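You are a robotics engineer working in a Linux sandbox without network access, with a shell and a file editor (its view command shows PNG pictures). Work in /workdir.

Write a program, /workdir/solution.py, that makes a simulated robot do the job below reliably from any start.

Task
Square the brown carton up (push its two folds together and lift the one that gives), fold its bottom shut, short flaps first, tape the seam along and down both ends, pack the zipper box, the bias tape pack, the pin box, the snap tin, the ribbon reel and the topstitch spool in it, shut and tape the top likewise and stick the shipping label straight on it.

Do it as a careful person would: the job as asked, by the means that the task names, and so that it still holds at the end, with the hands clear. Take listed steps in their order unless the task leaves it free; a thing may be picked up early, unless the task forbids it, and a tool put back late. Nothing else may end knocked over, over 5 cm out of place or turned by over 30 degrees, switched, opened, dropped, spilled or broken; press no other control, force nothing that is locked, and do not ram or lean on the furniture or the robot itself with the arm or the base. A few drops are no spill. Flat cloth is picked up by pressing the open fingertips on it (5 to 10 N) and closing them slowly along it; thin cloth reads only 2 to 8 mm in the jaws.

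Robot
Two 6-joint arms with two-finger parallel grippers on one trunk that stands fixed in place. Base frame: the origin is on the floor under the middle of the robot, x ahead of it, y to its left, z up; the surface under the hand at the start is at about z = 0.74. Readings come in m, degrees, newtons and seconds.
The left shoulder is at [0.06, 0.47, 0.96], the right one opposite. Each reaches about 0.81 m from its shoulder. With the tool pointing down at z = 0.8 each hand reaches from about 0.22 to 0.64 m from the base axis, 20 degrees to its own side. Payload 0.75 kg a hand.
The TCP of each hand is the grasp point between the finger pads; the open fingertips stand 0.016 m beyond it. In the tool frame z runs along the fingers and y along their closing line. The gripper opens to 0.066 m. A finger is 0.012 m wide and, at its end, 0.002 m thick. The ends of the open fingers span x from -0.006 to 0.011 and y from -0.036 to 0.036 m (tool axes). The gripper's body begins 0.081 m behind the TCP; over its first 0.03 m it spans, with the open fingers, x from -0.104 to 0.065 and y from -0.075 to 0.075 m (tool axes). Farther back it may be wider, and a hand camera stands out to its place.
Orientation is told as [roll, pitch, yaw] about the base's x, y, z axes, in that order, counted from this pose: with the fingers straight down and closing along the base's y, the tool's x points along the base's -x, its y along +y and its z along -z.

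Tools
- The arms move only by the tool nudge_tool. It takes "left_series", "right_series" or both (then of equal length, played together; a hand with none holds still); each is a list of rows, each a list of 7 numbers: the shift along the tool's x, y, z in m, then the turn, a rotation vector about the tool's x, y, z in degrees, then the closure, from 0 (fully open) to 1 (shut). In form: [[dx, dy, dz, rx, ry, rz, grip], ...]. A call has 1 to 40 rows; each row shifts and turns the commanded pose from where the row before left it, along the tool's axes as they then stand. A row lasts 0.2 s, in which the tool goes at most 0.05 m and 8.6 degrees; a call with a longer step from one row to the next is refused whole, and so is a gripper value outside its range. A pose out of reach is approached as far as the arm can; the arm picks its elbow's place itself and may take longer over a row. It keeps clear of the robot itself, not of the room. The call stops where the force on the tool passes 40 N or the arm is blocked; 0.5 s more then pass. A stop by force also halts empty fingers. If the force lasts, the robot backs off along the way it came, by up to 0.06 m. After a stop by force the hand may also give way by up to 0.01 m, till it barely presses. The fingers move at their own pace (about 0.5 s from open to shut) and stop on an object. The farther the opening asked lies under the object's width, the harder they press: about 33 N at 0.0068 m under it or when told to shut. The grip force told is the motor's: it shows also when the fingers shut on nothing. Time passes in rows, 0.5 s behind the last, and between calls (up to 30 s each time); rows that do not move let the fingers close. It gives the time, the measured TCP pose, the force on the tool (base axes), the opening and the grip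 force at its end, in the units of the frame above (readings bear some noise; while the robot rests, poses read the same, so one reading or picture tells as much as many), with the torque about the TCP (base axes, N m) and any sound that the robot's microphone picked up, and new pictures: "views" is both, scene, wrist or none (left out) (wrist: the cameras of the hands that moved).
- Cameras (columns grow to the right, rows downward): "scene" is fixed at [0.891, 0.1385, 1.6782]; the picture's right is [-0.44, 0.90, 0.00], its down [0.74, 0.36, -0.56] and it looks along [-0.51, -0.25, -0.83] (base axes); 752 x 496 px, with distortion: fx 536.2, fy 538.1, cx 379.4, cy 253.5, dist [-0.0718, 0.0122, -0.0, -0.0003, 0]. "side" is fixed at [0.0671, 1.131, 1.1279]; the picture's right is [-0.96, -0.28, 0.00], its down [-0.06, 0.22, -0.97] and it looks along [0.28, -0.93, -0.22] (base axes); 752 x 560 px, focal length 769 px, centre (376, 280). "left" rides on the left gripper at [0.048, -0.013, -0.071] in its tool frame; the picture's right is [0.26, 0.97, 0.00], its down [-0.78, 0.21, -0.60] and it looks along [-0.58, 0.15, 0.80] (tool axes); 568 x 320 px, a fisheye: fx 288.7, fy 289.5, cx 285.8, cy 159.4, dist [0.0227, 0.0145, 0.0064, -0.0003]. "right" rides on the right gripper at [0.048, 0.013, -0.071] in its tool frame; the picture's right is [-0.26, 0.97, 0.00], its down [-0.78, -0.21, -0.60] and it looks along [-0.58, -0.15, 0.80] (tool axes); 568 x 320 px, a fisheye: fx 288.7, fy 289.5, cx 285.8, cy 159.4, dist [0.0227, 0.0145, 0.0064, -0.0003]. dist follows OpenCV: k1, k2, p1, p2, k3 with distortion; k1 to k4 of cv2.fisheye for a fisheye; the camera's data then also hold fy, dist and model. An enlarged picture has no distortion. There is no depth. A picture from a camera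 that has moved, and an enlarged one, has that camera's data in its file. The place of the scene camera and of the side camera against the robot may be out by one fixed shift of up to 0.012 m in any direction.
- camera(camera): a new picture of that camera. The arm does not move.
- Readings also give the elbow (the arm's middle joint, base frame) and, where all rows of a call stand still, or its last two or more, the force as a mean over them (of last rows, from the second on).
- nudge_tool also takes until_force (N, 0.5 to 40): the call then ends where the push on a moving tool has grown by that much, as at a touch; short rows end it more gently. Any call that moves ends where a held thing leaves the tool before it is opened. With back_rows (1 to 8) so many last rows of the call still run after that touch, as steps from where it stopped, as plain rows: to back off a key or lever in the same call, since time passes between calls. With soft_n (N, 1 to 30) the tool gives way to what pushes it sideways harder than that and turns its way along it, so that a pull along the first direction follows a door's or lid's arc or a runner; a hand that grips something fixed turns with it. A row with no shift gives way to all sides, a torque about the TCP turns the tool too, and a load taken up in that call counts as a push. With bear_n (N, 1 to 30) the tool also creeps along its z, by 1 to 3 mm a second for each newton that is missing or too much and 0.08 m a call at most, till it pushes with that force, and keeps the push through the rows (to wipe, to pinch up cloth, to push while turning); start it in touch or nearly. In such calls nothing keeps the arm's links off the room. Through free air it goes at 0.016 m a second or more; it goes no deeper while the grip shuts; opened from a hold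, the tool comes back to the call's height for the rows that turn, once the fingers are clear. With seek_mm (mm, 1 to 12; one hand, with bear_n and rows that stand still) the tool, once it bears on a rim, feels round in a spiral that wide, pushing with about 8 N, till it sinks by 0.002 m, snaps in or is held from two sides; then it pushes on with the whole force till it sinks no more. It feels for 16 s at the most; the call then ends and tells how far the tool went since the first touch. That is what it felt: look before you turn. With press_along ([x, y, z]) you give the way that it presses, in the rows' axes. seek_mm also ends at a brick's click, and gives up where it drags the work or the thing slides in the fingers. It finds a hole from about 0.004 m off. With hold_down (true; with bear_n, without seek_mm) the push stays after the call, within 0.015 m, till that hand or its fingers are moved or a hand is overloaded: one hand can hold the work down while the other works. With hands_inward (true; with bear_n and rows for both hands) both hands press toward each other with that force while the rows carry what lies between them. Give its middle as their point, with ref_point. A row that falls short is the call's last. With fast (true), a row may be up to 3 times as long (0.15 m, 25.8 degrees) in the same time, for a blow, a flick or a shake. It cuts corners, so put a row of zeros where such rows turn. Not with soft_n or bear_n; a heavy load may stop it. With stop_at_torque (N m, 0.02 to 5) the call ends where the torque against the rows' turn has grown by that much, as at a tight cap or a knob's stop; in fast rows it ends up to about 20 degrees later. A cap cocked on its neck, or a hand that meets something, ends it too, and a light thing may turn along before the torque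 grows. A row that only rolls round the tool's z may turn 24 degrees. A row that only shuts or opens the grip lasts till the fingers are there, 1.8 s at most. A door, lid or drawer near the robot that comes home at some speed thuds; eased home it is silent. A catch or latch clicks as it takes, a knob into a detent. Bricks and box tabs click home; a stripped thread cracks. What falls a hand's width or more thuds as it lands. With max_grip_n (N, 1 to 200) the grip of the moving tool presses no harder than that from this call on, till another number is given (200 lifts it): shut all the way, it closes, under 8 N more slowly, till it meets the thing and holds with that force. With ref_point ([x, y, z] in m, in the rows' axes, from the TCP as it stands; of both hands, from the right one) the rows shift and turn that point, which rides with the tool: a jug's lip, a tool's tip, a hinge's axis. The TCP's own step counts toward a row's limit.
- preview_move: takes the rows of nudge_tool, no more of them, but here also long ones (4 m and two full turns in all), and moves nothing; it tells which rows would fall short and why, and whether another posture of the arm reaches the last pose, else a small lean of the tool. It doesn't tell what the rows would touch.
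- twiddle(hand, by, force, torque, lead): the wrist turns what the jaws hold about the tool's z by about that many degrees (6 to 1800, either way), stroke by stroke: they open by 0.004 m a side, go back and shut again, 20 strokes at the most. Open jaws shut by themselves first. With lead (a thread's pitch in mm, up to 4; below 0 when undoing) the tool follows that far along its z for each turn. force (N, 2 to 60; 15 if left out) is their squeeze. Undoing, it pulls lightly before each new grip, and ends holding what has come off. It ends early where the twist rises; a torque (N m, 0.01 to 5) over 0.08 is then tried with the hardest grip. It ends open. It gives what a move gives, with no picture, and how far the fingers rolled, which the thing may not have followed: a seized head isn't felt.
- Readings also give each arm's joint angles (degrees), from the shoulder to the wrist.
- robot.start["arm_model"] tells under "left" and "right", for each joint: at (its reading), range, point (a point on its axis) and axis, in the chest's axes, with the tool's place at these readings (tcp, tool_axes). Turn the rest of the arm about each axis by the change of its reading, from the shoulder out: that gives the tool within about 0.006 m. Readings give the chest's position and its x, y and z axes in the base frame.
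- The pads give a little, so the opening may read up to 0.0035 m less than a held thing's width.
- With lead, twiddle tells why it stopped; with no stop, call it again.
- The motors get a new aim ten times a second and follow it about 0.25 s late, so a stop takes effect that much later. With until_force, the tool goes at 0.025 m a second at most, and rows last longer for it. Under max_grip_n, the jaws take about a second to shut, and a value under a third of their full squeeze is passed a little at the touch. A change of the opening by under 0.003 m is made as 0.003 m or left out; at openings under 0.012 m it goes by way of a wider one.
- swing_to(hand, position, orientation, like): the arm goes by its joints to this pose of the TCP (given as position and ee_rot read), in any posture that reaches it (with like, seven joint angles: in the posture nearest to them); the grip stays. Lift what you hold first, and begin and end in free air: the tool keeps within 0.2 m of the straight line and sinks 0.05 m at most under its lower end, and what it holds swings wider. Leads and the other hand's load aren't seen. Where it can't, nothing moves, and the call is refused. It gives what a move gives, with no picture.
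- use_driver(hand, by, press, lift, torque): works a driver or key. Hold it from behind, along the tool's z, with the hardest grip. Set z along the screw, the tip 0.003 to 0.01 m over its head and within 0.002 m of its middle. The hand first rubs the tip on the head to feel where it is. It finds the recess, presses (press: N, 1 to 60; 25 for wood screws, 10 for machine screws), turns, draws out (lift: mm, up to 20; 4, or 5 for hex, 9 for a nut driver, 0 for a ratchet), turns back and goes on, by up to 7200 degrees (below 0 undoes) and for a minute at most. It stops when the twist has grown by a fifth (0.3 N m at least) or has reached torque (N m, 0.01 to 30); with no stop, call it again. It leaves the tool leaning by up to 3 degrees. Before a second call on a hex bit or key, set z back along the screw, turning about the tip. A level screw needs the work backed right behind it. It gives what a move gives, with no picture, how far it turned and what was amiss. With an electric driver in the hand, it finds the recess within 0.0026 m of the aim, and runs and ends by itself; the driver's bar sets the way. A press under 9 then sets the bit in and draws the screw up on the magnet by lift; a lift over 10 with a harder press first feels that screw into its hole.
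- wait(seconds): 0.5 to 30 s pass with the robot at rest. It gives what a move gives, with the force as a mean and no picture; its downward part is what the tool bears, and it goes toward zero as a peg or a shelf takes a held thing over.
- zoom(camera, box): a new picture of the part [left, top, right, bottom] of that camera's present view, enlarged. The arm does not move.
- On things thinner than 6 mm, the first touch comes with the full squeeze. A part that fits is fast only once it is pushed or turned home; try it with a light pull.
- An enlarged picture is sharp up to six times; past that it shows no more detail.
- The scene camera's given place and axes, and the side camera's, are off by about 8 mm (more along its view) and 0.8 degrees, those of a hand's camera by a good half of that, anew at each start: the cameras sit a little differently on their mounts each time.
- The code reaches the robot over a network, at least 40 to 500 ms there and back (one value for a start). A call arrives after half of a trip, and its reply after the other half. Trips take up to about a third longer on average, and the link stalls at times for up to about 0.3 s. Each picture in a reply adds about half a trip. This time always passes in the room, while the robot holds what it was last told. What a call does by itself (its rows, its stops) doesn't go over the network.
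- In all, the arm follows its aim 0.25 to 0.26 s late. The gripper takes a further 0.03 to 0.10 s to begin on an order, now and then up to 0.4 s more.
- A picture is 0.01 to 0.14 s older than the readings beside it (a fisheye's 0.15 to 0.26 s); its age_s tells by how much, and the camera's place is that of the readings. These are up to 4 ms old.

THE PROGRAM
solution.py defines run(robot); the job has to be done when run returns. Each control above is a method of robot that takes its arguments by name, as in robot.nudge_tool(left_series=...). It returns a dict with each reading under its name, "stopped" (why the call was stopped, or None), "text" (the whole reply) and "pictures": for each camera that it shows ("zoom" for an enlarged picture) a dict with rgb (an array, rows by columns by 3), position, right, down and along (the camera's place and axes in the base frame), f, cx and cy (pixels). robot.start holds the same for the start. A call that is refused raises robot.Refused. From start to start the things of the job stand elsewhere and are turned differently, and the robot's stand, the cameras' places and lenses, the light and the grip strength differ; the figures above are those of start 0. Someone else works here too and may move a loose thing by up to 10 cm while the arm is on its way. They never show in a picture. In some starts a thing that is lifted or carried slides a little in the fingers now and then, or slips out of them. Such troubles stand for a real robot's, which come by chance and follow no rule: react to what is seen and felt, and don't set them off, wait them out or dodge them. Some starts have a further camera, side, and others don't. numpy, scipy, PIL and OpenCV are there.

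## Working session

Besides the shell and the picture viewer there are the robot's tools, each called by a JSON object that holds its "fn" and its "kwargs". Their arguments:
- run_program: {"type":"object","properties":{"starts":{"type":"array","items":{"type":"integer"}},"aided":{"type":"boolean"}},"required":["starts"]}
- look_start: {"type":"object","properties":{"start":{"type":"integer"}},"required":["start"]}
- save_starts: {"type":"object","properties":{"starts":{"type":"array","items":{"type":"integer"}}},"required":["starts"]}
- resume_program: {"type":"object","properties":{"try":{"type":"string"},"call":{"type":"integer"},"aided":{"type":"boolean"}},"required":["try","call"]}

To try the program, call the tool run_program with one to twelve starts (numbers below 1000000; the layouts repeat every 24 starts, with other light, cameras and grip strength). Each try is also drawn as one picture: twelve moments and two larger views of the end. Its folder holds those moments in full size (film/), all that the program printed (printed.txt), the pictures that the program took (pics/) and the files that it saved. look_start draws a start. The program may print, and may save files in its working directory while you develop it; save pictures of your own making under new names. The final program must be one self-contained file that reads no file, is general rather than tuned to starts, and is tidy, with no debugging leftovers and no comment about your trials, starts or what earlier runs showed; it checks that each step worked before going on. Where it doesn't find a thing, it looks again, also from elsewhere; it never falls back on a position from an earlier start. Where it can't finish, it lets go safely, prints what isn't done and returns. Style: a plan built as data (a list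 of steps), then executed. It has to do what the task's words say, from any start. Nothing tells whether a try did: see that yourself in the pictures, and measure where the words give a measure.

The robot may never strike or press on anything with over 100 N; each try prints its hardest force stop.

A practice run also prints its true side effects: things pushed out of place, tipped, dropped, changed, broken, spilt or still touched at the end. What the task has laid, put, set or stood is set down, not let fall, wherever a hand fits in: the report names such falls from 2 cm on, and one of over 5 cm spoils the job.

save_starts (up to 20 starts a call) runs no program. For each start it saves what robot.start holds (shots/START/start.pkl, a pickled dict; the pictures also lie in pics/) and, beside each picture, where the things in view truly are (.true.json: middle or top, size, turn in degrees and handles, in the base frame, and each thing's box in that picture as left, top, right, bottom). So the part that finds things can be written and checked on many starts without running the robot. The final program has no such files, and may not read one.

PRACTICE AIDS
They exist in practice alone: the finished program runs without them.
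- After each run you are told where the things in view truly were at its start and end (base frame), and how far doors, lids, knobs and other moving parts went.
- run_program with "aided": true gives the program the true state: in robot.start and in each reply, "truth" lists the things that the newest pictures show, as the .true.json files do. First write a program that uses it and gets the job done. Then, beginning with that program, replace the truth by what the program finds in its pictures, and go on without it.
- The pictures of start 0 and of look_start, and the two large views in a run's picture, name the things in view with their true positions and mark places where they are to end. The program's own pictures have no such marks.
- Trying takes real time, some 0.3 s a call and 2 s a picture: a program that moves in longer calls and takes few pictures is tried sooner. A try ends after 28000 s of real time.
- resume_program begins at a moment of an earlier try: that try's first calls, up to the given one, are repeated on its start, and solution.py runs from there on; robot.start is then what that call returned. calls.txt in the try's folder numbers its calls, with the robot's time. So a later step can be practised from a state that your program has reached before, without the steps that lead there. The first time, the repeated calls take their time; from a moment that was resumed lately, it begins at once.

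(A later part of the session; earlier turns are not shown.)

```bash
cd /workdir; sed -n 420,790p dev/job.py
```

```text
            if abs(yaw - flat.yaw) < 3:
                self.drag(0.085, Frame(goal.origin, flat.yaw), 0)
            else:
                ends = {x: Frame(flat(pivot, 0, 0) - rot(Z * yaw) @ X * pivot, yaw) for x, pivot in ((-0.095, 0.2), (0.22, 0))}
                x = min(ends, key=lambda key: goal.gap(ends[key]))
                self.drag(x, ends[x], 1)
        raise Setback('the flat carton does not slide to its place')

    def touch(self, side, pose, point, firmness, level=TABLE):
        """Lowers a fingertip step by step until a surface holds it back. Returns the height at which it reads there."""
        arm, step = self.rig.arms[side], min(0.003, 0.7 * firmness)
        self.rig.move(**{side: pose(0.025)})
        for z in np.arange(0.007, -0.02, -step):
            self.rig.move(**{side: pose(z)}, speed=0.025, free=(), until_force=40)
            height = (arm.p + arm.R @ point)[2] - level
            if self.rig.reply['stopped']:
                return z + 2 * step
            if height - z > firmness:
                break
        return height

    def push_folds(self):
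        def pushing(gap, z):
            return {'left': at(self.flat(LEFT_FOLD - gap, -0.035, z), attitude(-75, 38), TIP, 1),
                    'right': at(self.flat(RIGHT_FOLD + gap, -0.035, z + 0.005), self.flat.R @ attitude(180, 5, 90), TIP, 1)}

        self.rig.swing(**pushing(0.02, 0.12))
        self.rig.move(**pushing(0.02, 0.02))
        self.rig.move(**together([pushing(0.02, 0.001), pushing(-0.006, 0.001)]), speed=0.025, until_force=30, free=())
        self.rig.move(**together([pushing(0.02, 0.006), pushing(0.02, 0.1)]), speed=0.08)

    def hold_ledge(self, height):
        """The left fingertips slip over the edge of the lower long flap at this height, and press it on the table.

        Returns how much higher than that flap they came down; None if they hold it."""
        def rest_height():
            return (self.left.p + self.left.R @ SHUT_BLADE)[2] - TABLE - floor

        rig, flat, steadied = self.rig, self.flat, self.shear < 10
        rig.swing(left=self.on_ledge(flat, -0.017, 0.1), right=self.pressing(flat, 0.11, 1, 0.2 - 0.12 * steadied))
        if steadied:
            rig.move(right=self.pressing(flat, 0.11, 1, 0.02))
            rig.move(right=self.pressing(flat, 0.11, 1), speed=0.05, free=())
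        floor = self.touch('left', lambda z: self.on_ledge(flat, -0.017, z), SHUT_BLADE, 0.007)
        before = self.on_ledge(flat, -0.017, floor + height)
        rig.move(left=before, speed=0.04)
        rig.settle(left=before[:2], within=0.0012)
        rig.move(left=[self.on_ledge(flat, y, floor + z) for y, z in ((0.01, height), (0.012, 0), (0.011, -0.0055))],
                 speed=0.03, free=())
        miss = rest_height() - 0.004
        self.eyes.peek(f'floor {floor:.4f} height {height:.4f} landed {rest_height():.4f}')
        rig.move(right=self.pressing(flat, 0.11, 1, 0.2 - 0.11 * steadied), speed=0.12)
        if abs(miss) > 0.003:
            self.leave_ledge(flat)
            return miss
        rig.move(left=self.on_ledge(flat, 0.013, floor - 0.018), speed=0.03, free=())
        return None

    def leave_ledge(self, flat):
        height = (self.left.p + self.left.R @ SHUT_BLADE)[2] - TABLE
        self.rig.move(left=[self.on_ledge(flat, y, height + z) for y, z in ((0.012, 0.004), (-0.025, 0.012))], speed=0.05)
        self.rig.move(left=self.on_ledge(flat, -0.04, 0.16))

    def lift_fold(self):
        """Lifts the right fold and swings it far over, so that the tube springs back to nearly square."""
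        def arc(*angles):
            return [self.scooping(flat, angle, np.interp(angle, (0, 40), (0.156, 0.15)), level) for angle in angles]

        rig, flat, held_at = self.rig, self.flat, self.left.p[2]
        angle = max(0, self.shear - 10)
        rig.swing(right=self.scooping(flat, angle, 0.192, 0.1))
        level = 0 if angle else self.touch('right', lambda z: self.scooping(flat, 0, 0.192, z), OPEN_BLADE, 0.003)
        for level in (level + 0.0005, level + 0.002):
            rig.move(right=[self.scooping(flat, angle, 0.192, level)] + arc(angle), speed=0.025, free=(), until_force=40)
            if not rig.reply['stopped']:
                break
        for top, speed in ((angle + 14, 0.05), (angle + 40, 0.1), (126, 0.12)):
            rig.move(right=arc(*np.arange(top, angle, -7)[::-1]), speed=speed, free=())
            self.eyes.peek(f'lifted {top} left {self.left.p[2] - held_at:.4f}')
            angle = top
            if not -0.0015 < self.left.p[2] - held_at < 0.006 or self.left.force[2] < 5:
                break
        else:
            rig.move(right=arc(134, 142), speed=0.025, free=(), until_force=27)
            self.eyes.peek(f'lifted all {rig.reply["stopped"]}')
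        lowest = angle / 4
        rig.move(right=arc(*np.linspace(angle, lowest, 9)), speed=0.12)
        rig.move(right=[self.scooping(flat, lowest, 0.2, 0.005), self.scooping(flat, 35, 0.21, 0.14)], speed=0.15)
        self.leave_ledge(flat)

    def square_up(self):
        self.line_up()
        if self.shear < 8:
            self.push_folds()
        height = 0.005
        for _ in range(8):
            self.line_up()
            if self.shear > 66:
                return
            if miss := self.hold_ledge(height + 0.003 * (self.shear > 10)):
                height = np.clip(height - 0.002 * np.sign(miss), 0, 0.009)
            else:
                self.lift_fold()
        raise Setback('the carton is not squared up')

    def pinch(self, *sides):
        """Shuts the jaws on a flap."""
        self.rig.move(**{side: (None, None, 1) for side in sides}, rest=4, free=(), max_grip_n=FULL_GRIP)
        self.eyes.peek('pinched')
        if not all(0.001 < self.rig.arms[side].width < 0.007 for side in sides):
            raise Setback('the jaws missed a flap')

    def stand_up(self):
        """Pinches both short bottom flaps of the lying tube and stands it on the bench, bottom up.

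        One flap is bent in between the long ones before letting go, to keep the tube square."""
        def holding(place, tilt, grip, radius=0.055, lift=0.0, steeper=0, fold=5):
            middle = place(0, 0, lift + FLAT_EDGE * sind(tilt) + 0.089 * cosd(tilt))
            B, share, poses = place.R @ rot(X * -tilt), tilt / 90, {}
            for side, end, bend, spin in (('left', -1, 20 * share, 0), ('right', 1, -fold * share, min(0, 24 * share - 8))):
                F = rot(Z * end * bend)
                poses[side] = (middle + B @ (vec(end * HALF_LENGTH, -0.05, 0.01) - F @ Y * radius),
                               B @ F @ attitude(90, 77 + 6 * share - steeper, spin), grip)
            return poses

        rig = self.rig
        self.look_at_flat()
        start = Frame(self.flat(0.099 * cosd(self.shear) / sind(self.shear), 0, 0), self.flat.yaw)
        rig.swing(**holding(start, 25, 0, 0.14, 0.03))
        rig.move(**holding(start, 0, 0, 0.112, 0.01, steeper=7))
        rig.move(**holding(start, 0, 0), speed=0.08)
        self.pinch(*SIDES)
        path = [holding(Frame(start.toward(BENCH, share).origin, start.toward(BENCH, share ** 2).yaw), 90 * share, 1,
                        lift=0.015) for share in np.linspace(0, 1, 12)]
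        rig.move(**together(path), speed=0.1, spin=25, free=())
        rig.move(**holding(BENCH, 90, 1, lift=-0.003), speed=0.04, rest=2, free=())
        rig.move(right=[holding(BENCH, 90, 1, fold=fold)['right'] for fold in (15, 30, 45, 45, 30, 20)], speed=0.1, spin=25,
                 free=())
        rig.move(**holding(BENCH, 90, 0.4, fold=20), rest=3)
        rig.move(**holding(BENCH, 90, 0.4, 0.115, steeper=-8, fold=20), speed=0.1)
        self.carton, self.rim, self.flaps = BENCH, BOTTOM_UP, vec(0, 18, 0, -5)

    @staticmethod
    def rolled(place, roll, point, R, grip, lift=0.0):
        """A pose that is fixed to the carton, given from its middle when bottom up, as the carton is rolled over."""
        B = place.R @ rot(X * roll)
        middle = place(0, 0, lift + 0.0945 * abs(cosd(roll)) + 0.089 * abs(sind(roll)))
        return middle + B @ point, B @ R, grip

    def on_foot(self, place, roll, x, grip, lift=0.0):
        """The left jaws across the end of a long top flap, on which the carton stands while it is bottom up."""
        return self.rolled(place, roll, vec(x, 0.09, -0.0495), attitude(0, 60), grip, lift)

    def pinch_foot(self):
        """One left finger pushes the short top flap in, against the right hand; then the jaws shut on the long one."""
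        def backing(gap, lift=0.0):
            return at(start(HALF_LENGTH + 0.004 + gap, 0.06, 0.088 + lift), start.R @ attitude(152, 45, 90), TIP, 1)

        rig, start = self.rig, self.carton
        rig.swing(['left'], left=self.on_foot(start, 0, -0.21, 0.25, 0.17), right=backing(0.05, 0.17))
        rig.move(left=self.on_foot(start, 0, -0.17, 0.25, 0.02), right=backing(0.03))
        rig.move(left=self.on_foot(start, 0, -0.15, 0.25), right=backing(-0.004), speed=0.06, free=('left',))
        rig.move(left=self.on_foot(start, 0, -0.098, 0.25), right=backing(-0.012), speed=0.04, free=())
        self.pinch('left')
        rig.move(right=[backing(0.04), backing(0.06, 0.17), (vec(0.45, -0.42, 1.05), attitude(40, 30))])

    def brace_feet(self):
        """Bends a short top flap in between the long ones, so that these cannot give way under the carton.

        If a long one was in its way, the carton is first pressed on that flap and drawn off it."""
        if self.attempt:
            self.look_at_carton()
            self.slide_carton(Frame(self.carton(0, 0.022, -0.014), self.carton.yaw))
            self.look_at_carton()
        self.pinch_foot()
        self.rig.move(left=self.on_foot(self.carton, 0, -0.104, 1), speed=0.04, free=())
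        self.rig.move(left=(None, None, 0.6), rest=2, free=())
        self.rig.move(left=self.on_foot(self.carton, 0, -0.17, 0.6), speed=0.06)
        self.rig.move(left=self.on_foot(self.carton, 0, -0.21, 0.6, 0.2))
        self.look_at_carton()

    # ------------------------------------------------------------ flaps

    def fold_short_flaps(self):
        def poses(angle, lift=0.0):
            lean = np.interp(angle, (0, 90, 120), (38, 28, 18))
            aside = np.interp(angle, (0, 70), (20, 3))
            R = {'left': self.carton.R @ attitude(0, lean, -90),
                 'right': self.carton.R @ rot(Y * (lean - 12)) @ attitude(90, aside)}
            return {side: at(self.flap_point(False, end, angle, 0.055) + Z * lift, R[side], TIP, 1)
                    for side, end in (('left', -1), ('right', 1))}

        self.look_at_carton()
        self.rig.swing(**poses(-40, 0.08))
        self.rig.move(**poses(-40))
        self.rig.move(**together([poses(angle) for angle in (-10, 20, 45, 70, 90, 115)]), speed=0.1, free=())
        self.rig.move(**together([poses(angle) for angle in (90, 65, 40)] + [poses(20, 0.06)]), speed=0.12)
        self.flaps[list(SHORT)] = 57
        self.look_at_carton()
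        if self.flaps[list(SHORT)].min() < 40:
            raise Setback('a short flap did not fold')

    def crease(self, end, narrowest):
        """Squeezes a short flap toward the inside of its wall."""
        def jaws(inside, height, width):
            place = self.carton(end * (0.12 - inside + width / 2), 0.012, self.rim + height)
            return at(place, self.carton.R @ attitude(90, 12), TIP, closure(width))

        self.rig.move(right=[jaws(0.045, 0.11, OPENING), jaws(0.045, 0.06, OPENING)])
        self.rig.move(right=jaws(0.045, -0.035, OPENING), speed=0.08, free=())
        closing = [jaws(width / 2 + 0.001, -0.035, width) for width in np.linspace(0.05, narrowest, 4)]
        self.rig.move(right=closing, speed=0.02, rest=3, free=(), max_grip_n=FULL_GRIP)
        self.eyes.peek('shut')
        self.rig.move(right=jaws(0.04, -0.035, OPENING), rest=2, free=())
        self.rig.move(right=jaws(0.04, 0.11, OPENING), speed=0.12)

    def crease_short_flaps(self):
        """Creases the short flaps until they stay down by themselves."""
        for narrowest in (0.018, 0.012, 0.008, 0.008):
            if self.flaps[list(SHORT)].min() < 85:
                self.rig.move(left=(vec(0.3, 0.24, 1.05), attitude(-50, 25)))
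                for flap, end in zip(SHORT, (1, -1)):
                    if self.flaps[flap] < 85:
                        self.crease(end, narrowest)
                        self.flaps[flap] = 90
                self.look_at_carton()
        if self.flaps[list(SHORT)].min() < 80:
            raise Setback('the short flaps do not stay down')

    def on_seam(self, height):
        """The left hand's open fingertips on both long flaps."""
        return at(self.carton(-0.04, 0, self.rim + height), self.carton.R @ attitude(-13, 40), TIP, 0)

    def on_far_flap(self, angle, lead=0.004, lift=0.0):
        R = self.carton.R @ rot(X * np.interp(angle, (-40, 20), (-25, 0))) @ attitude(-13, 40)
        return at(self.flap_point(True, 1, angle, 0.065, -0.03, lead) + Z * lift, R, TIP, 1)

    def on_near_flap(self, angle, lead=0.004, lift=0.0):
        R = self.carton.R @ attitude(105, np.interp(angle, (-30, 90), (32, 45)), 90)
        return at(self.flap_point(True, -1, angle, 0.062, 0.035, lead) + Z * lift, R, TIP, 1)

    def fold_stiff_flaps(self):
        """The right hand holds the near long flap while the left folds the far one; then the right folds its own."""
        def hold(y, height, grip):
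            return self.astride(self.carton, y, height, grip)

        def outside(angle, gap, lift=0.0):
            edge = self.flap_point(True, 1, angle, FLAP, -0.03)
            return at(edge + self.carton.R @ vec(0, gap - 0.002, lift - 0.022), far(angle)[1], TIP, 1)

        rig, far, near = self.rig, self.on_far_flap, self.on_near_flap
        spread = max(0, -self.flaps[list(LONG)].mean()) * (self.flaps[list(LONG)].mean() < -6)
        reach = HALF_WIDTH + FLAP * sind(spread)
        depth = FLAP * cosd(spread) - 0.008
        rig.swing(left=outside(-spread, 0.025, 0.07), right=hold(0.012 - reach, 0.125, 0))
        rig.move(left=outside(-spread, 0.025), right=hold(0.012 - reach, depth, 0), speed=0.1)
        if spread:
            rig.move(left=[outside(-spread * share, -0.008 * (share < 1)) for share in (1, 0.6, 0.3, 0)],
                     right=[hold(0.033 - HALF_WIDTH - FLAP * sind(spread * share) + 0.008 * (share < 1),
                                 depth + (0.062 - depth) * (1 - share), 0) for share in (1, 0.6, 0.3, 0)],
                     speed=0.06, free=())
        rig.move(right=[hold(0.02 * bool(spread) - HALF_WIDTH, 0.06, 0.5), hold(-HALF_WIDTH, 0.058, 0.8)], speed=0.04, free=())
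        self.pinch('right')
        start, path = self.carton, []
        for share in (0.25, 0.5, 0.75, 1):
            self.carton = start.toward(BENCH, share)
            path.append({'left': outside(0, 0.012), 'right': hold(-HALF_WIDTH, 0.058, 1)})
        rig.move(**together(path), speed=0.06, spin=20, free=())
        rig.move(left=[far(angle) for angle in (0, 20, 40, 60, 75, 90)] + [far(90, 0.024)], speed=0.1, free=())
        rig.move(right=hold(-HALF_WIDTH, 0.058, 0.3), rest=2, free=())
        rig.move(right=hold(-HALF_WIDTH - 0.01, 0.125, 0.3))
        rig.swing(right=near(-50, -0.03, 0.085))
        rig.move(right=near(-50, -0.03, 0.02))
        rig.move(right=[near(angle) for angle in (-30, 0, 20, 40, 60, 75, 90)] + [near(90, 0.016)], speed=0.1, free=())

    def fold_long_flaps(self):
        """Folds the long flaps, at once if they were folded before; the left hand then holds both down."""
        rig, far, near = self.rig, self.on_far_flap, self.on_near_flap
        if self.attempt:
            self.look_at_carton()
        if self.flaps[NEAR] < 20:
            self.fold_stiff_flaps()
        else:
            rig.swing(left=far(20, 0, 0.06), right=near(20, 0, 0.06))
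            rig.move(left=[far(angle) for angle in (20, 45, 70, 90)] + [far(90, 0.012)],
                     right=[near(angle) for angle in (20, 45, 70, 90)] + [near(90, 0.016)], speed=0.08, free=())
        self.flaps[:] = 90
        self.eyes.peek('both held')
        self.see_carton(SIDES, LONG)
        rig.move(left=[far(90, -0.004), self.on_seam(0.009)], speed=0.05, rest=2, free=())
        rig.move(left=self.on_seam(-0.02), speed=0.05, free=())
        rig.move(right=[near(angle, -0.004) for angle in (70, 40, 0)])
        self.view(right=(self.carton(0, 0, self.rim / 2 + 0.03), 55, 45, 0.36))
        self.see_carton(SIDES, LONG)
        if self.flaps.min() < 78:
            raise Setback('the long flaps are not down')

    # ------------------------------------------------------------ turning the carton over

    def lay_on_side(self):
        rig = self.rig
        self.look_at_carton(())
        self.pinch_foot()
        rig.move(left=[self.on_foot(self.carton.toward(BENCH, share), 90 * share, -0.11, 1,
                                    0.004 * min(1, 8 * share, 8 - 8 * share)) for share in np.linspace(0, 1, 13)[1:]],
                 speed=0.1, spin=25, rest=2, free=())
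        rig.move(left=(None, None, 0.6), rest=2, free=())
        rig.move(left=self.on_foot(BENCH, 90, -0.17, 0.6), speed=0.08)
        rig.move(left=(self.left.p + vec(-0.04, 0.1, 0.06),))

    def set_upright(self):
        """The left hand rolls the carton on its bottom by the free edge of the upper long flap."""
        def holding(place, roll, back, grip, lift=0.0):
            return self.rolled(place, roll, vec(-0.07 - back, HALF_WIDTH, -0.075 - back), rot(X * 180) @ attitude(0, 45),
                               grip, lift)

        rig = self.rig
        self.view(left=(BENCH(0, -0.02, 0.12), -62, 42, 0.41), right=(BENCH(0, -0.02, 0.12), 45, 50, 0.39))
        start = self.eyes.carton(self.eyes.take(*SIDES), BENCH, vec(0, -0.044, 0.089), 90, self.flaps, 0, ())[0]
        rig.swing(left=holding(start, 90, 0.09, 0.4, 0.04))
        rig.move(left=holding(start, 90, 0.04, 0.4))
        rig.move(left=holding(start, 90, 0, 0.4), speed=0.08)
        self.pinch('left')
        rig.move(left=[holding(start.toward(BENCH, min(1, 3 * share)), 90 + 90 * share ** 1.5, 0, 1, 0.004 * (share < 1))
                       for share in np.linspace(0, 1, 12)[1:]], speed=0.1, spin=25, rest=2, free=())
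        rig.move(left=(None, None, 0.6), rest=2, free=())
        rig.move(left=holding(BENCH, 180, 0.06, 0.6), speed=0.08)
        self.carton, self.rim, self.flaps = BENCH, UPRIGHT, vec(0, 0, 0, 10)

    def astride(self, place, y, height, grip):
        """The right hand from above, its jaws across the near long flap."""
        return place(0.02, y, self.rim + height), place.R @ attitude(90, 0, 90), grip

    def slide_carton(self, end):
        """Takes the open carton to a place by its near long flap."""
        rig, start = self.rig, self.carton
        rig.swing(right=self.astride(start, -HALF_WIDTH, 0.125, 0.2))
        rig.move(right=self.astride(start, -HALF_WIDTH, 0.058, 0.2), speed=0.1)
        self.pinch('right')
        pressed = Frame((*start.origin[:2], end.origin[2]), start.yaw)
        rig.move(right=[self.astride(pressed.toward(end, share), -HALF_WIDTH, 0.058, 1) for share in (0, 0.5, 1)],
                 speed=0.06, spin=20, rest=1, free=())
        self.carton = Frame((*end.origin[:2], TABLE), end.yaw)
        rig.move(right=self.astride(self.carton, -HALF_WIDTH, 0.058, 0.4), rest=2, free=())
        rig.move(right=self.astride(self.carton, -HALF_WIDTH, 0.125, 0.4))

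    def centre_carton(self):
        for _ in range(3):
            self.look_at_carton()
            if self.carton.gap(BENCH) < 0.012 and abs(self.carton.yaw - BENCH.yaw) < 3:
                return
            self.slide_carton(BENCH)
        raise Setback('the carton does not slide to its place')

    def spread_long_flaps(self):
        """Bends the long flaps outward, so that the hand fits into the carton."""
        def hooks(share, off, lift=0.0):
            return {side: at(self.flap_point(True, wall, start - (90 + start) * share, 0.06, -0.01 * wall, off) + Z * lift,
                             self.carton.R @ R, TIP, 1)
                    for side, wall, start, R in (('left', 1, self.flaps[FAR], attitude(-5, 41)),
                                                 ('right', -1, self.flaps[NEAR], attitude(90, 10, 90)))}

        self.rig.swing(**hooks(0, 0.018, 0.06))
        self.rig.move(**hooks(0, 0.018), speed=0.08)
        self.rig.move(**together([hooks(share, -0.004) for share in np.linspace(0, 1, 6)]), speed=0.08, free=())
        self.rig.move(**together([hooks(share, 0.01) for share in (0.8, 0.55, 0.3)] + [hooks(0.2, 0.01, 0.07)]), speed=0.1)
        self.flaps[list(LONG)] = -46
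        self.look_at_carton()
        self.rig.move(left=LEFT_ASIDE)
        if self.flaps[list(LONG)].max() > -35:
            raise Setback('the long flaps do not stay open')
```

```bash
cd /workdir; sed -n 790,1080p dev/job.py
```

```text
            raise Setback('the long flaps do not stay open')

    # ------------------------------------------------------------ tape

    def gun_path(self, gun):
        """From lying in a place to standing on its nose: turned toward the arm, then rolled up."""
        def nose_down(place, G):
            return vec(place[0], place[1], TABLE + (G @ (GUN_GRIP - GUN_NOSE))[2]), G @ GUN_TO_TOOL

        start, end = gun(*GUN_GRIP), self.right.shoulder + rot(Z * GUN_BEARING) @ X * GUN_REACH
        turn = 180 + GUN_BEARING - gun.yaw
        turning = [nose_down(start + (end - start) * share - Y * 0.05 * np.sin(np.pi * share),
                             rot(Z * (gun.yaw + share * turn)) @ rot(Y * min(3, 12 * share)))
                   for share in np.linspace(0, 1, 13)]
        rolling = [nose_down(end, rot(Z * (180 + GUN_BEARING)) @ rot(Y * pitch)) for pitch in np.linspace(3, 90, 12)]
        return turning, rolling

    def look_at_gun(self):
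        self.gun = self.look_at_tool('right', 'tape gun', self.gun, 10, 68, 0.3)

    def grip_gun(self):
        """Grips the lying gun by its handle; if it lies too far off, it is first drawn nearer by its roll."""
        rig = self.rig
        for _ in range(5):
            self.look_at_gun()
            place, hub = self.gun(*GUN_GRIP), self.gun(*GUN_HUB)
            bearing, too_far = self.right.bearing(place), np.linalg.norm((place - self.right.shoulder)[:2]) - 0.545
            if too_far > 0:
                rim = hub + rot(Z * self.right.bearing(hub)) @ X * 0.024
                shift = self.draw_near('right', rim, closure(0.016), min(0.12, too_far + 0.07))
                self.gun = Frame(self.gun.origin + shift, self.gun.yaw)
                continue
            yaw = bearing + np.clip((self.gun.yaw - bearing) % 360, 11, 349)
            self.gun = Frame(place - rot(Z * yaw) @ GUN_GRIP, yaw)
            R = self.gun.R @ GUN_TO_TOOL
            rig.swing(right=(place + Z * 0.12, R, 0))
            rig.move(right=(place + Z * 0.06, R))
            rig.move(right=(place, R), speed=0.08)
            rig.settle(right=(place, R))
            rig.move(right=(None, None, 1), rest=4, free=(), max_grip_n=FULL_GRIP)
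            if self.holds('right', HANDLE_WIDTH):
                return
            self.release_gun()
        raise Setback('the tape gun could not be gripped')

    def release_gun(self):
        self.rig.move(right=(None, None, 0), rest=3, free=())
        self.rig.move(right=(self.right.goal[0] + Z * 0.12,))

    def move_gun_aside(self):
        """Makes room for the flat carton; the gun goes back to its own place after its first use."""
        if self.gun.origin[1] > GUN_ASIDE + 0.02:
            self.grip_gun()
            self.gun = Frame((self.gun.origin[0], GUN_ASIDE, self.gun.origin[2]), self.gun.yaw)
            self.rig.move(right=(self.gun(*GUN_GRIP),), speed=0.1, free=())
            self.release_gun()
            self.look_at_gun()

    def take_gun(self):
        rig = self.rig
        self.grip_gun()
        turning, rolling = self.gun_path(self.gun)
        rig.move(right=turning[1:], speed=0.15, free=())
        self.right.weight, self.right.weight_at = 0.6, vec(0.07, -0.02, 0)
        rig.move(right=rolling[1:], speed=0.15, spin=35, free=())
        rig.move(right=(rolling[-1][0] + Z * (self.rim - 0.08),), speed=0.15, free=())
        if not self.holds('right', HANDLE_WIDTH):
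            raise Setback('the tape gun slipped from the fingers')

    def return_gun(self):
        turning, rolling = self.gun_path(self.gun_home)
        place, R = rolling[-1]
        self.rig.move(right=[(vec(0.43, -0.25, TABLE + self.rim + 0.26),), (place + Z * (self.rim - 0.03), R),
                             (place + Z * 0.02, R)], speed=0.15, free=())
        self.rig.move(right=[(p + Z * 0.002, R) for p, R in rolling[::-1]], speed=0.15, spin=35, free=())
        self.right.weight = 0.0
        self.rig.move(right=turning[-2::-1], speed=0.15, free=())
        self.release_gun()
        self.gun = self.gun_home
        self.look_at_gun()

    def roll(self, x, z, pitch, y=0.0):
        """The roller's middle at a place by the carton's top face, the gun pitched forward by an angle.

        The grip stays close to the track on which the roller came down, or the gun would keel over in the jaws."""
        swerve = self.aside - np.clip(self.aside, self.track - 0.004, self.track + 0.004)
        G = self.carton.R @ rot(Y * pitch) @ GUN_UPRIGHT @ rot(Y * np.degrees(swerve / np.linalg.norm(self.roller)))
        return at(self.carton(x, y + self.aside, self.rim + 0.004 + z + self.droop), G @ GUN_TO_TOOL, self.roller)

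    def by_wall(self, x, z):
        """The roller by an end wall. The flatter the gun lies, the less it twists; low down there is less room for that."""
        return self.roll(x, z, np.interp(self.rim + z + self.droop, (0.057, 0.14), (50, 72) if x > 0 else (-60, -88)))

    def feel_twist(self, before=np.inf):
        """A gun that turns in the jaws holds them wider open. If a wall has just turned it, its roller hangs lower."""
        turned, droop = self.right.width > before + 0.0003, np.interp(self.right.width, (0.022, 0.0228, 0.026), (0, 0.014, 0.036))
        self.droop = droop if turned else min(droop, self.droop)
        return turned

    def steer(self, gain, height=None):
        """The left camera tells how far the roller is beside the seam; a share of that is made up from now on."""
        if self.droop > 0.008:
            return
        point = self.carton.local(self.right.p + self.right.R @ self.roller)
        guess = vec(point[0] + 0.005, 0, point[2] if height is None else self.rim + height)
        seen = self.eyes.roller(self.eyes.take('left'), self.carton, self.rim, guess,
                                self.carton.R.T @ self.right.R @ GUN_TO_TOOL.T)
        if seen is not None:
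            self.aside = np.clip(self.aside - gain * seen[1], -0.025, 0.025)
        if height is None:
            self.track = self.aside

    def dab(self, end, x, z, gentle):
        """Presses the roller on an end wall until tape is heard to come off the roll, or until arm or grip give."""
        deeper, firmness = 0.0, 0.018 if gentle else 0.024
        for _ in range(3):
            width = self.right.width
            self.rig.move(right=self.by_wall(x - end * deeper, z), speed=0.05, rest=1, free=())
            stuck, turned = self.rig.heard('rip'), self.feel_twist(width)
            lag = end * (self.carton.local(self.right.p + self.right.R @ self.roller)[0] - x) + deeper
            self.eyes.peek(f'dab {deeper:.3f} {z:.3f} lag {lag:.3f} w {self.right.width:.4f}')
            if stuck or lag > firmness - 0.002 or (turned and gentle):
                break
            deeper += min(0.01, firmness - lag)
        return stuck

    def tape_wall(self, end, x, back, heights):
        """Dabs the tape on an end wall at each height; once more, and harder, if too little of it came off the roll."""
        for gentle in (True, False)[self.attempt > 0:]:
            stuck = 0
            for z in heights:
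                self.rig.move(right=self.by_wall(x + end * back, z + 0.004), speed=0.08, free=())
                stuck += self.dab(end, x, z, gentle)
                self.rig.move(right=self.by_wall(x + end * back, z), speed=0.06, free=())
            if stuck >= 3:
                return

    def lay_tape(self):
        """Up the far end wall, along the seam and down the near one, while the left hand holds the flaps."""
        rig, self.track, self.aside, self.droop = self.rig, 0.0, 0.0, 0.0
        rig.move(right=[self.roll(0.2, 0.03, 0, -0.08), self.roll(0.13, 0.035, 20), self.roll(0.11, 0.035, 40)],
                 speed=0.12, free=())
        self.steer(0.8)
        rig.move(right=[self.roll(0.152, 0.03, 45), self.by_wall(0.15, -0.025)], speed=0.12, free=())
        self.tape_wall(1, 0.113, 0.034, (-0.041, -0.028, -0.014, 0, 0.014))
        rig.move(right=[self.roll(0.135, 0.04, 45), self.roll(0.112 - 0.8 * self.droop, 0.04, 42)], speed=0.05, free=())
        self.steer(0.8)
        for x, z, pitch in ((0.111, 0, 36), (0.1, -0.006, 24), (0.08, -0.008, 8), (0.05, -0.009, -5), (0.02, -0.01, -18)):
            rig.move(right=self.roll(x - 0.8 * self.droop, z - 0.5 * self.droop, pitch), speed=0.04, free=())
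            self.feel_twist()
            if pitch < 30:
                self.droop = 0.0
                self.steer(0.7, 0.016)
        R = self.carton.R @ attitude(-47, 50)
        rig.move(left=[self.on_seam(0.045), at(self.carton(-0.04, 0.06, self.rim + 0.045), R, TIP, 1)], speed=0.08)
        rig.move(left=at(self.carton(-0.028, 0.062, self.rim - 0.036), R, TIP, 1), speed=0.05, free=())
        self.aside += (0.005, 0.011, -0.003, 0.005)[self.attempt]
        rig.move(right=self.roll(-0.05, -0.016, -26), speed=0.04, free=())
        self.eyes.peek('three quarters')
        rig.move(right=[self.roll(-0.11, -0.018, -30), self.roll(-0.135, -0.016, -34)], speed=0.04, free=())
        self.eyes.peek('end')
        self.aside += 0.004
        rig.move(right=[self.roll(-0.15, -0.005, -46), self.roll(-0.155, 0.004, -60)], speed=0.04, free=())
        self.tape_wall(-1, -0.112, 0.04, (0.01, -0.004, -0.018, -0.032, -0.044))
        rig.move(right=[self.roll(-0.16, -0.04, -60), self.roll(-0.17, -0.04, -35), self.roll(-0.18, 0.1, -10)],
                 speed=0.08, free=())
        rig.move(left=[at(self.carton(-0.04, 0.08, self.rim + 0.05), R, TIP, 1), (vec(0.42, 0.25, 1.05), R)], speed=0.15)

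    def check_tape(self):
        """Counts the spots of the seam, and of the end walls below it, that are seen without tape."""
        pictures = self.look_at_carton(())
        self.view(left=(self.carton(-HALF_LENGTH, 0, self.rim - 0.02), self.carton.yaw - 25, 45, 0.28),
                  right=(self.carton(HALF_LENGTH, 0, self.rim - 0.02), self.carton.yaw + 145, 40, 0.26))
        pictures += self.eyes.take(*SIDES)
        across = self.carton.R @ Y
        top = self.eyes.taped(pictures, np.array([self.carton(x, 0, self.rim + 0.004) for x in np.linspace(-0.108, 0.108, 12)]),
                              across, Z)
        legs = np.array([self.eyes.taped(pictures, np.array([self.carton(end * 0.124, 0, self.rim - z) for z in (0.012, 0.028, 0.044)]),
                                         across, self.carton.R @ X * end) for end in (1, -1)])
        self.eyes.note(f'tape {top.round(1)} legs {legs[0].round(2)} {legs[1].round(2)}')
        bare = np.sum(top < 0.2) + np.sum(legs < 0.11)
        if bare > (0, 2, 4, 6)[self.attempt]:
            raise Setback('the tape has gaps')
        if bare:
            print('Not quite done: the tape is short at an end.')

    # ------------------------------------------------------------ label

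    def stick_label(self):
        rig = self.rig
        label = self.label = self.look_at_tool('left', 'label', self.label, self.label.yaw - 10, 55, 0.24)
        R = attitude(label.yaw, 72, -90)
        rig.swing(left=(label(-0.057, 0, 0.05) - R[:, 2] * 0.06, R, 0.55))
        rig.move(left=(label(-0.085, 0, 0.008), R))
        self.eyes.peek('label', 'left')
        rig.move(left=(label(-0.055, 0, 0.003), R), speed=0.06)
        rig.move(left=(None, None, 1), rest=4, free=(), max_grip_n=FULL_GRIP)
        rig.move(left=[(label(-0.055, 0, 0.03), R), (label(-0.045, 0, 0.07), R), (label(-0.045, 0, 0.14), R)],
                 speed=0.06, free=())
        top = Frame(self.carton(0, 0.036, self.rim + 0.004), self.carton.yaw)
        R = top.R @ attitude(0, 72, -90)
        press = top.R @ attitude(90, 35)
        rig.move(left=(top(-0.042, 0, 0.1), R), speed=0.12)
        self.eyes.peek('over', *SIDES)
        rig.swing(right=at(top(0.04, -0.05, 0.09), press, TIP, 0))
        rig.move(left=(top(-0.042, 0, 0.07), R), speed=0.06)
        rig.move(left=[(top(-0.042, 0, 0.056), R), (top(-0.05, 0, 0.035), R), (top(-0.054, 0, 0.02), R)], speed=0.03)
        rig.move(right=[at(top(0.035, 0, 0.05), press, TIP, 1), at(top(0.035, 0, -0.012), press, TIP, 1)],
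                 speed=0.06, free=())
        rig.move(left=(None, None, 0.75), rest=2)
        rig.move(left=[(top(-0.09, 0, 0.025), R), (top(-0.14, 0.02, 0.08), R)], speed=0.05)
        rig.move(right=at(top(0.035, 0, 0.02), press, TIP, 1), speed=0.06)
        for x in (0.015, -0.005, -0.025, -0.045):
            rig.move(right=[at(top(x, 0, z), press, TIP, 1) for z in (0.02, -0.012, -0.012, 0.02)], speed=0.06)
        rig.move(right=at(top(0, -0.03, 0.1), press, TIP, 1))

    def check_label(self):
        pictures = self.look_at_carton(())
        label = self.eyes.stuck_label(pictures, Frame(self.carton(0, 0.036, self.rim + 0.004), self.carton.yaw))
        if not label or abs(label.yaw - self.carton.yaw) > 10:
            raise Setback('the label is not straight on the carton')

    # ------------------------------------------------------------ working through the plan

    def let_go(self):
        """Puts down what the hands hold and draws them back."""
        self.rig.regain()
        if self.right.weight and self.holds('right', HANDLE_WIDTH):
            self.rig.move(right=(self.right.p + Z * 0.08,), speed=0.08, free=())
            self.return_gun()
        self.right.weight = 0.0
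        for side, arm in self.rig.arms.items():
            if arm.grip == 1 and arm.width > 0.012:
                self.rig.move(**{side: (vec(*arm.p[:2], TABLE + 0.022),)}, until_force=8)
            if arm.grip == 1:
                self.rig.move(**{side: (None, None, closure(arm.width + 0.02))}, rest=3)
            self.rig.move(**{side: (arm.p - 0.06 * arm.R[:, 2],)}, speed=0.08)
        self.rise()

    def do(self, name, *arguments):
        getattr(self, name)(*arguments)

    def carry_out(self, stage):
        """Does the steps of a stage in turn; after a setback it lets go and begins the stage anew."""
        for self.attempt in range(TRIES):
            try:
                for step in stage:
                    self.do(*step)
                return True
            except Exception as setback:
                print(f'Setback in "{describe(step)}": {setback}')
                self.eyes.note(None)
            for _ in range(2):
                    self.let_go()
                    break
        return False


# ---------------------------------------------------------------- the plan: stages, each a list of steps

SHORT_FLAPS = [[('fold_short_flaps',)], [('crease_short_flaps',)]]
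SHUT_AND_TAPE = [('fold_long_flaps',), ('take_gun',), ('lay_tape',), ('return_gun',), ('check_tape',)]
PLAN = [[('survey',)],
        [('clear_table',), ('move_gun_aside',)],
        [('square_up',), ('stand_up',)],
        *SHORT_FLAPS,
        [('brace_feet',)],
        SHUT_AND_TAPE,
        [('lay_on_side',)],
        [('set_upright',)],
        [('centre_carton',), ('spread_long_flaps',)],
        *[[('pack', name)] for name in SLOTS],
        *SHORT_FLAPS,
        SHUT_AND_TAPE,
        [('stick_label',), ('check_label',)]]


def describe(step):
    return ' '.join(step).replace('_', ' ')


def run(robot):
    rig = Rig(robot)
    job = Job(rig, Eyes(rig))
    for index, stage in enumerate(PLAN):
        if not job.carry_out(stage):
            print('Not done:', ', '.join(describe(step) for rest in PLAN[index:] for step in rest))
            return
    print('The carton is packed, taped and labelled.')
```

```bash
cd /workdir; sed -n 1,140p dev/sight.py; cat /tmp/wb.py; cat dev/build.py
```

```text
from core import *
import cv2

# ---------------------------------------------------------------- pictures

# Hue, its tolerance, and the saturations between which a pixel comes to count as of that colour.
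COLOURS = {'brown': (30, 16, 0.14, 0.34), 'orange': (26, 14, 0.55, 0.75), 'red': (0, 14, 0.3, 0.55),
           'yellow': (49, 11, 0.5, 0.7), 'green': (128, 28, 0.2, 0.4), 'blue': (213, 16, 0.25, 0.45),
           'purple': (277, 28, 0.2, 0.4), 'wood': (36, 20, 0.05, 0.15)}


class Picture:
    """A picture with its camera's place and axes, white-balanced on the grey table."""

    def __init__(self, data):
        self.data = data
        self.place, self.axes = np.array(data['position']), np.c_[data['right'], data['down'], data['along']]
        self.focus, self.centre = vec(data['f'], data.get('fy', data['f'])), vec(data['cx'], data['cy'])
        rgb = cv2.GaussianBlur(data['rgb'].astype(np.float32), (0, 0), 0.7)
        self.clear = np.pad(np.ones(np.array(rgb.shape[:2]) - 4, np.float32), 2)
        sample = rgb[::3, ::3].reshape(-1, 3)
        grey = sample[(sample.min(axis=1) > 60) & (sample.min(axis=1) > 0.8 * sample.max(axis=1))]
        if len(grey) > 300:
            rgb *= 150 / np.median(grey) / np.median(grey / grey.mean(axis=1, keepdims=True), axis=0)
        self.tones = np.log(rgb + 25)
        self.hue, saturation, self.value = cv2.split(cv2.cvtColor(rgb, cv2.COLOR_RGB2HSV))
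        self.saturation = saturation * self.value / (self.value + 6)
        self.richness, self.shares = np.log((rgb[..., 0] + 6) / (rgb[..., 2] + 6)), {}

    def share(self, colour):
        """For each pixel, how surely it has this colour."""
        if colour not in self.shares:
            if colour in COLOURS:
                hue, tolerance, low, high = COLOURS[colour]
                share = (np.clip(2.5 - 2 * np.abs(wrap(self.hue - hue)) / tolerance, 0, 1)
                         * np.clip((self.saturation - low) / (high - low), 0, 1) * np.clip(self.value / 10 - 1.2, 0, 1))
            elif colour == 'dark':
                share = np.clip((110 - self.value) / 35, 0, 1)
            elif colour == 'bright':
                share = self.share('white') * np.clip(self.value / 150 - 0.5, 0, 1)
            else:
                share = np.clip(3 - self.saturation / 0.1, 0, 1) * np.clip(self.value / 30 - 2, 0, 1)
            self.shares[colour] = share.astype(np.float32)
        return self.shares[colour]

    def patches(self, colour):
        """The outlines of the patches of a colour."""
        mask = cv2.morphologyEx(np.uint8(self.share(colour) * self.clear > 0.5), cv2.MORPH_CLOSE, np.ones((3, 3)))
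        outlines = cv2.findContours(mask, cv2.RETR_EXTERNAL, cv2.CHAIN_APPROX_NONE)[0]
        return [outline[:, 0] for outline in outlines if len(outline) > 14]

    def hide(self, points):
        """Leaves out the part of the picture that these points span."""
        points = points[(points - self.place) @ self.axes[:, 2] > -0.02]
        if len(points):
            outline = cv2.convexHull(np.int32(self.project(points).clip(-999, 1999)))
            cv2.fillConvexPoly(self.clear, outline, 0)
            cv2.polylines(self.clear, [outline], True, 0, 7)

    def shows(self, point):
        pixel = self.project(point)
        return (pixel > -10).all() and (pixel < np.array(self.clear.shape[::-1]) + 10).all()

    def project(self, points, nudge=None):
        """Pixels of points; a nudge turns (degrees) and shifts the camera."""
        place, axes = self.pose(nudge)
        q = (points - place) @ axes
        aside = np.hypot(q[..., 0], q[..., 1]) + 1e-9
        return self.centre + self.focus * q[..., :2] * (self.spread(np.arctan2(aside, q[..., 2])) / aside)[..., None]

    def pose(self, nudge=None):
        return (self.place, self.axes) if nudge is None else (self.place + nudge[3:], rot(nudge[:3]) @ self.axes)

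    def spread(self, angle):
        """How far from the picture's middle, in focal lengths, the lens puts a ray at this angle to its axis."""
        k = self.data.get('dist', (0, 0))
        if self.data.get('model') == 'fisheye':
            return angle * np.polyval([*k[::-1], 1], angle ** 2)
        radius = np.tan(np.minimum(angle, 1.0))
        return radius * np.polyval([k[1], k[0], 1], radius ** 2)

    def on_level(self, pixels, height):
        """Where the rays of pixels meet a level plane."""
        q = (np.asarray(pixels, float) - self.centre) / self.focus
        radius, angles = np.linalg.norm(q, axis=-1, keepdims=True) + 1e-9, np.linspace(0, 1.3, 200)
        angle = np.interp(radius, self.spread(angles), angles)
        rays = np.concatenate([q / radius * np.sin(angle), np.cos(angle)], axis=-1) @ self.axes.T
        return self.place + rays * (height - self.place[2]) / np.minimum(rays[..., 2:], -1e-3)

    @staticmethod
    def read(image, pixels):
        grid = np.float32(pixels).reshape(len(pixels), -1, 2)
        return cv2.remap(image, grid, None, cv2.INTER_LINEAR).reshape(*pixels.shape[:-1], *image.shape[2:])


# ---------------------------------------------------------------- fitting shapes to pictures

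class Solid:
    """A convex body of one colour between two rings of corners. `rims` tells how much its inner edges count."""

    def __init__(self, lower, upper, colour, rims=0.0, weight=1.0):
        self.colour, self.rims, self.weight, self.round = colour, rims, weight, len(lower) > 4
        self.corners = np.vstack([lower, upper])
        each = np.arange(len(lower))
        ahead, count = np.roll(each, -1), len(lower)
        sides = np.cross(lower[ahead] - lower, upper - lower)
        self.normals = np.vstack([sides / np.linalg.norm(sides, axis=1, keepdims=True), Z, -Z])
        self.offsets = (self.corners @ self.normals.T).max(axis=0)
        self.starts, self.ends = np.vstack([upper, lower, lower]), np.vstack([upper[ahead], lower[ahead], upper])
        self.faces = np.c_[np.tile(each, 3), np.r_[[count] * count, [count + 1] * count, np.roll(each, 1)]]
        self.sharp = np.arange(3 * count) < (2 * count if self.round else 12)

    def edges(self, eye, spacing):
        """Points on the edges seen from an eye, their directions, and whether they are on the outline."""
        facing = (self.normals @ eye > self.offsets)[self.faces].sum(axis=1)
        chosen = np.flatnonzero((facing == 1) | (facing == 2) & self.sharp & (self.rims > 0))
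        ways = self.ends - self.starts
        counts = np.int32(np.round(np.linalg.norm(ways[chosen], axis=1) / spacing) + self.round * 0.5).clip(self.round)
        index = np.repeat(chosen, counts)
        shares = np.concatenate([(np.arange(count) + 0.5) / count for count in counts] + [[]])
        return self.starts[index] + ways[index] * shares[:, None], ways[index], facing[index] == 1

    def crossing(self, eye, points):
        """Where the rays from an eye enter the solid, as shares of the way to points; infinite if they miss."""
        slope = (points - eye) @ self.normals.T
        share = (self.offsets - self.normals @ eye) / np.where(np.abs(slope) < 1e-12, 1e-12, slope)
        enter, leave = np.where(slope < 0, share, 0).max(axis=1), np.where(slope >= 0, share, np.inf).min(axis=1)
        return np.where(enter < leave, enter, np.inf)


def oblong(length, width):
    return np.array([(x * length / 2, y * width / 2, 0) for x, y in ((1, 1), (-1, 1), (-1, -1), (1, -1))])


def prism(ring, height, colour, middle=(0, 0, 0), **options):
    return Solid(ring + middle - Z * height / 2, ring + middle + Z * height / 2, colour, **options)


def box(length, width, *rest, **options):
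    return prism(oblong(length, width), *rest, **options)
import sys,pickle,glob,cv2,numpy as np
for k in (4,13,2,5,21,1,20,10,6,11,18,19):
  for cam in ('left','right'):
    out=[];n=0;miss=0
    fs=sorted(glob.glob(f'/workdir/runs/084_start{k}/look*.pkl'))
    for f in fs[:4]+fs[4::3]:
        d=pickle.load(open(f,'rb'))
        if cam not in d['pics']: continue
        rgb=cv2.GaussianBlur(cv2.imdecode(d['pics'][cam]['rgb'],1).astype(np.float32),(0,0),.7); s=rgb[::3,::3].reshape(-1,3)
        b=s[s.min(1)>60]; r=b.min(1)/b.max(1); g=b[r>.8]; n+=1
        if len(g)>300: m=np.median(g/g.mean(1,keepdims=True),0); out.append((m[0]/m[2],len(g),np.median(g),np.quantile(r,.8)))
        else: miss+=1
    o=np.array(out) if out else np.zeros((1,4)); print(k,cam,'n',n,'miss',miss,'R/B',np.quantile(o[:,0],(0,.5,1)).round(2),'cnt',np.quantile(o[:,1],(0,.5,1)).round(),'lum',np.quantile(o[:,2],(0,.5,1)).round(),'r80',np.median(o[:,3]).round(2))
"""python3 dev/build.py [bundle]: writes solution.py"""
import re,sys,ast
D='/workdir/dev/'
rd=lambda n:open(D+n+'.py').read()
if sys.argv[1:]==['bundle']:
    names=['core','sight','eyes','job','lib','geom','dbg','harness']
    out='import sys,types\nSRC=%r\n'%{n:rd(n).replace("sys.path.insert(0,'/workdir/dev')","pass") for n in names}
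    out+='''for n,s in SRC.items():
    m=sys.modules[n]=types.ModuleType(n); exec(compile(s,n+'.py','exec'),m.__dict__)
from harness import *
def run(robot): drive(robot,PLAN)
'''
    open('/workdir/solution.py','w').write(out); sys.exit()
HEAD='''"""Sets up a flat carton, tapes its bottom, packs six items, tapes its top and labels it.

The plan at the end of this file is a list of stages; `Job` carries them out, `Eyes` finds things with the hands'
cameras, and `Rig` moves the soft arms."""

import contextlib
import itertools
import re

import cv2
import numpy as np
from scipy.linalg import block_diag
from scipy.spatial.transform import Rotation

'''
parts=[]
for n in ('core','sight','eyes','job'):
    s=rd(n); s=s[s.index('# ------'):]
    s=re.sub(r'(?m)^ *self\.eyes\.(peek|note)\(.*\)\n','',s)
    s=re.sub(r'(?m)^ *self\.last = fit\n','',s)
    s=re.sub(r'(?m)^ *self\.sure = sureness\n','',s)
    s=s.replace('self.sure','sureness').replace('self.short','short')
    parts.append(s.strip('\n'))
s=HEAD+'\n\n\n'.join(parts)+'\n'
ast.parse(s)
open(sys.argv[1] if sys.argv[1:] else '/workdir/solution.py','w').write(s)
print(len(s.split('\n')),'lines; longest',max(map(len,s.split('\n'))))
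```

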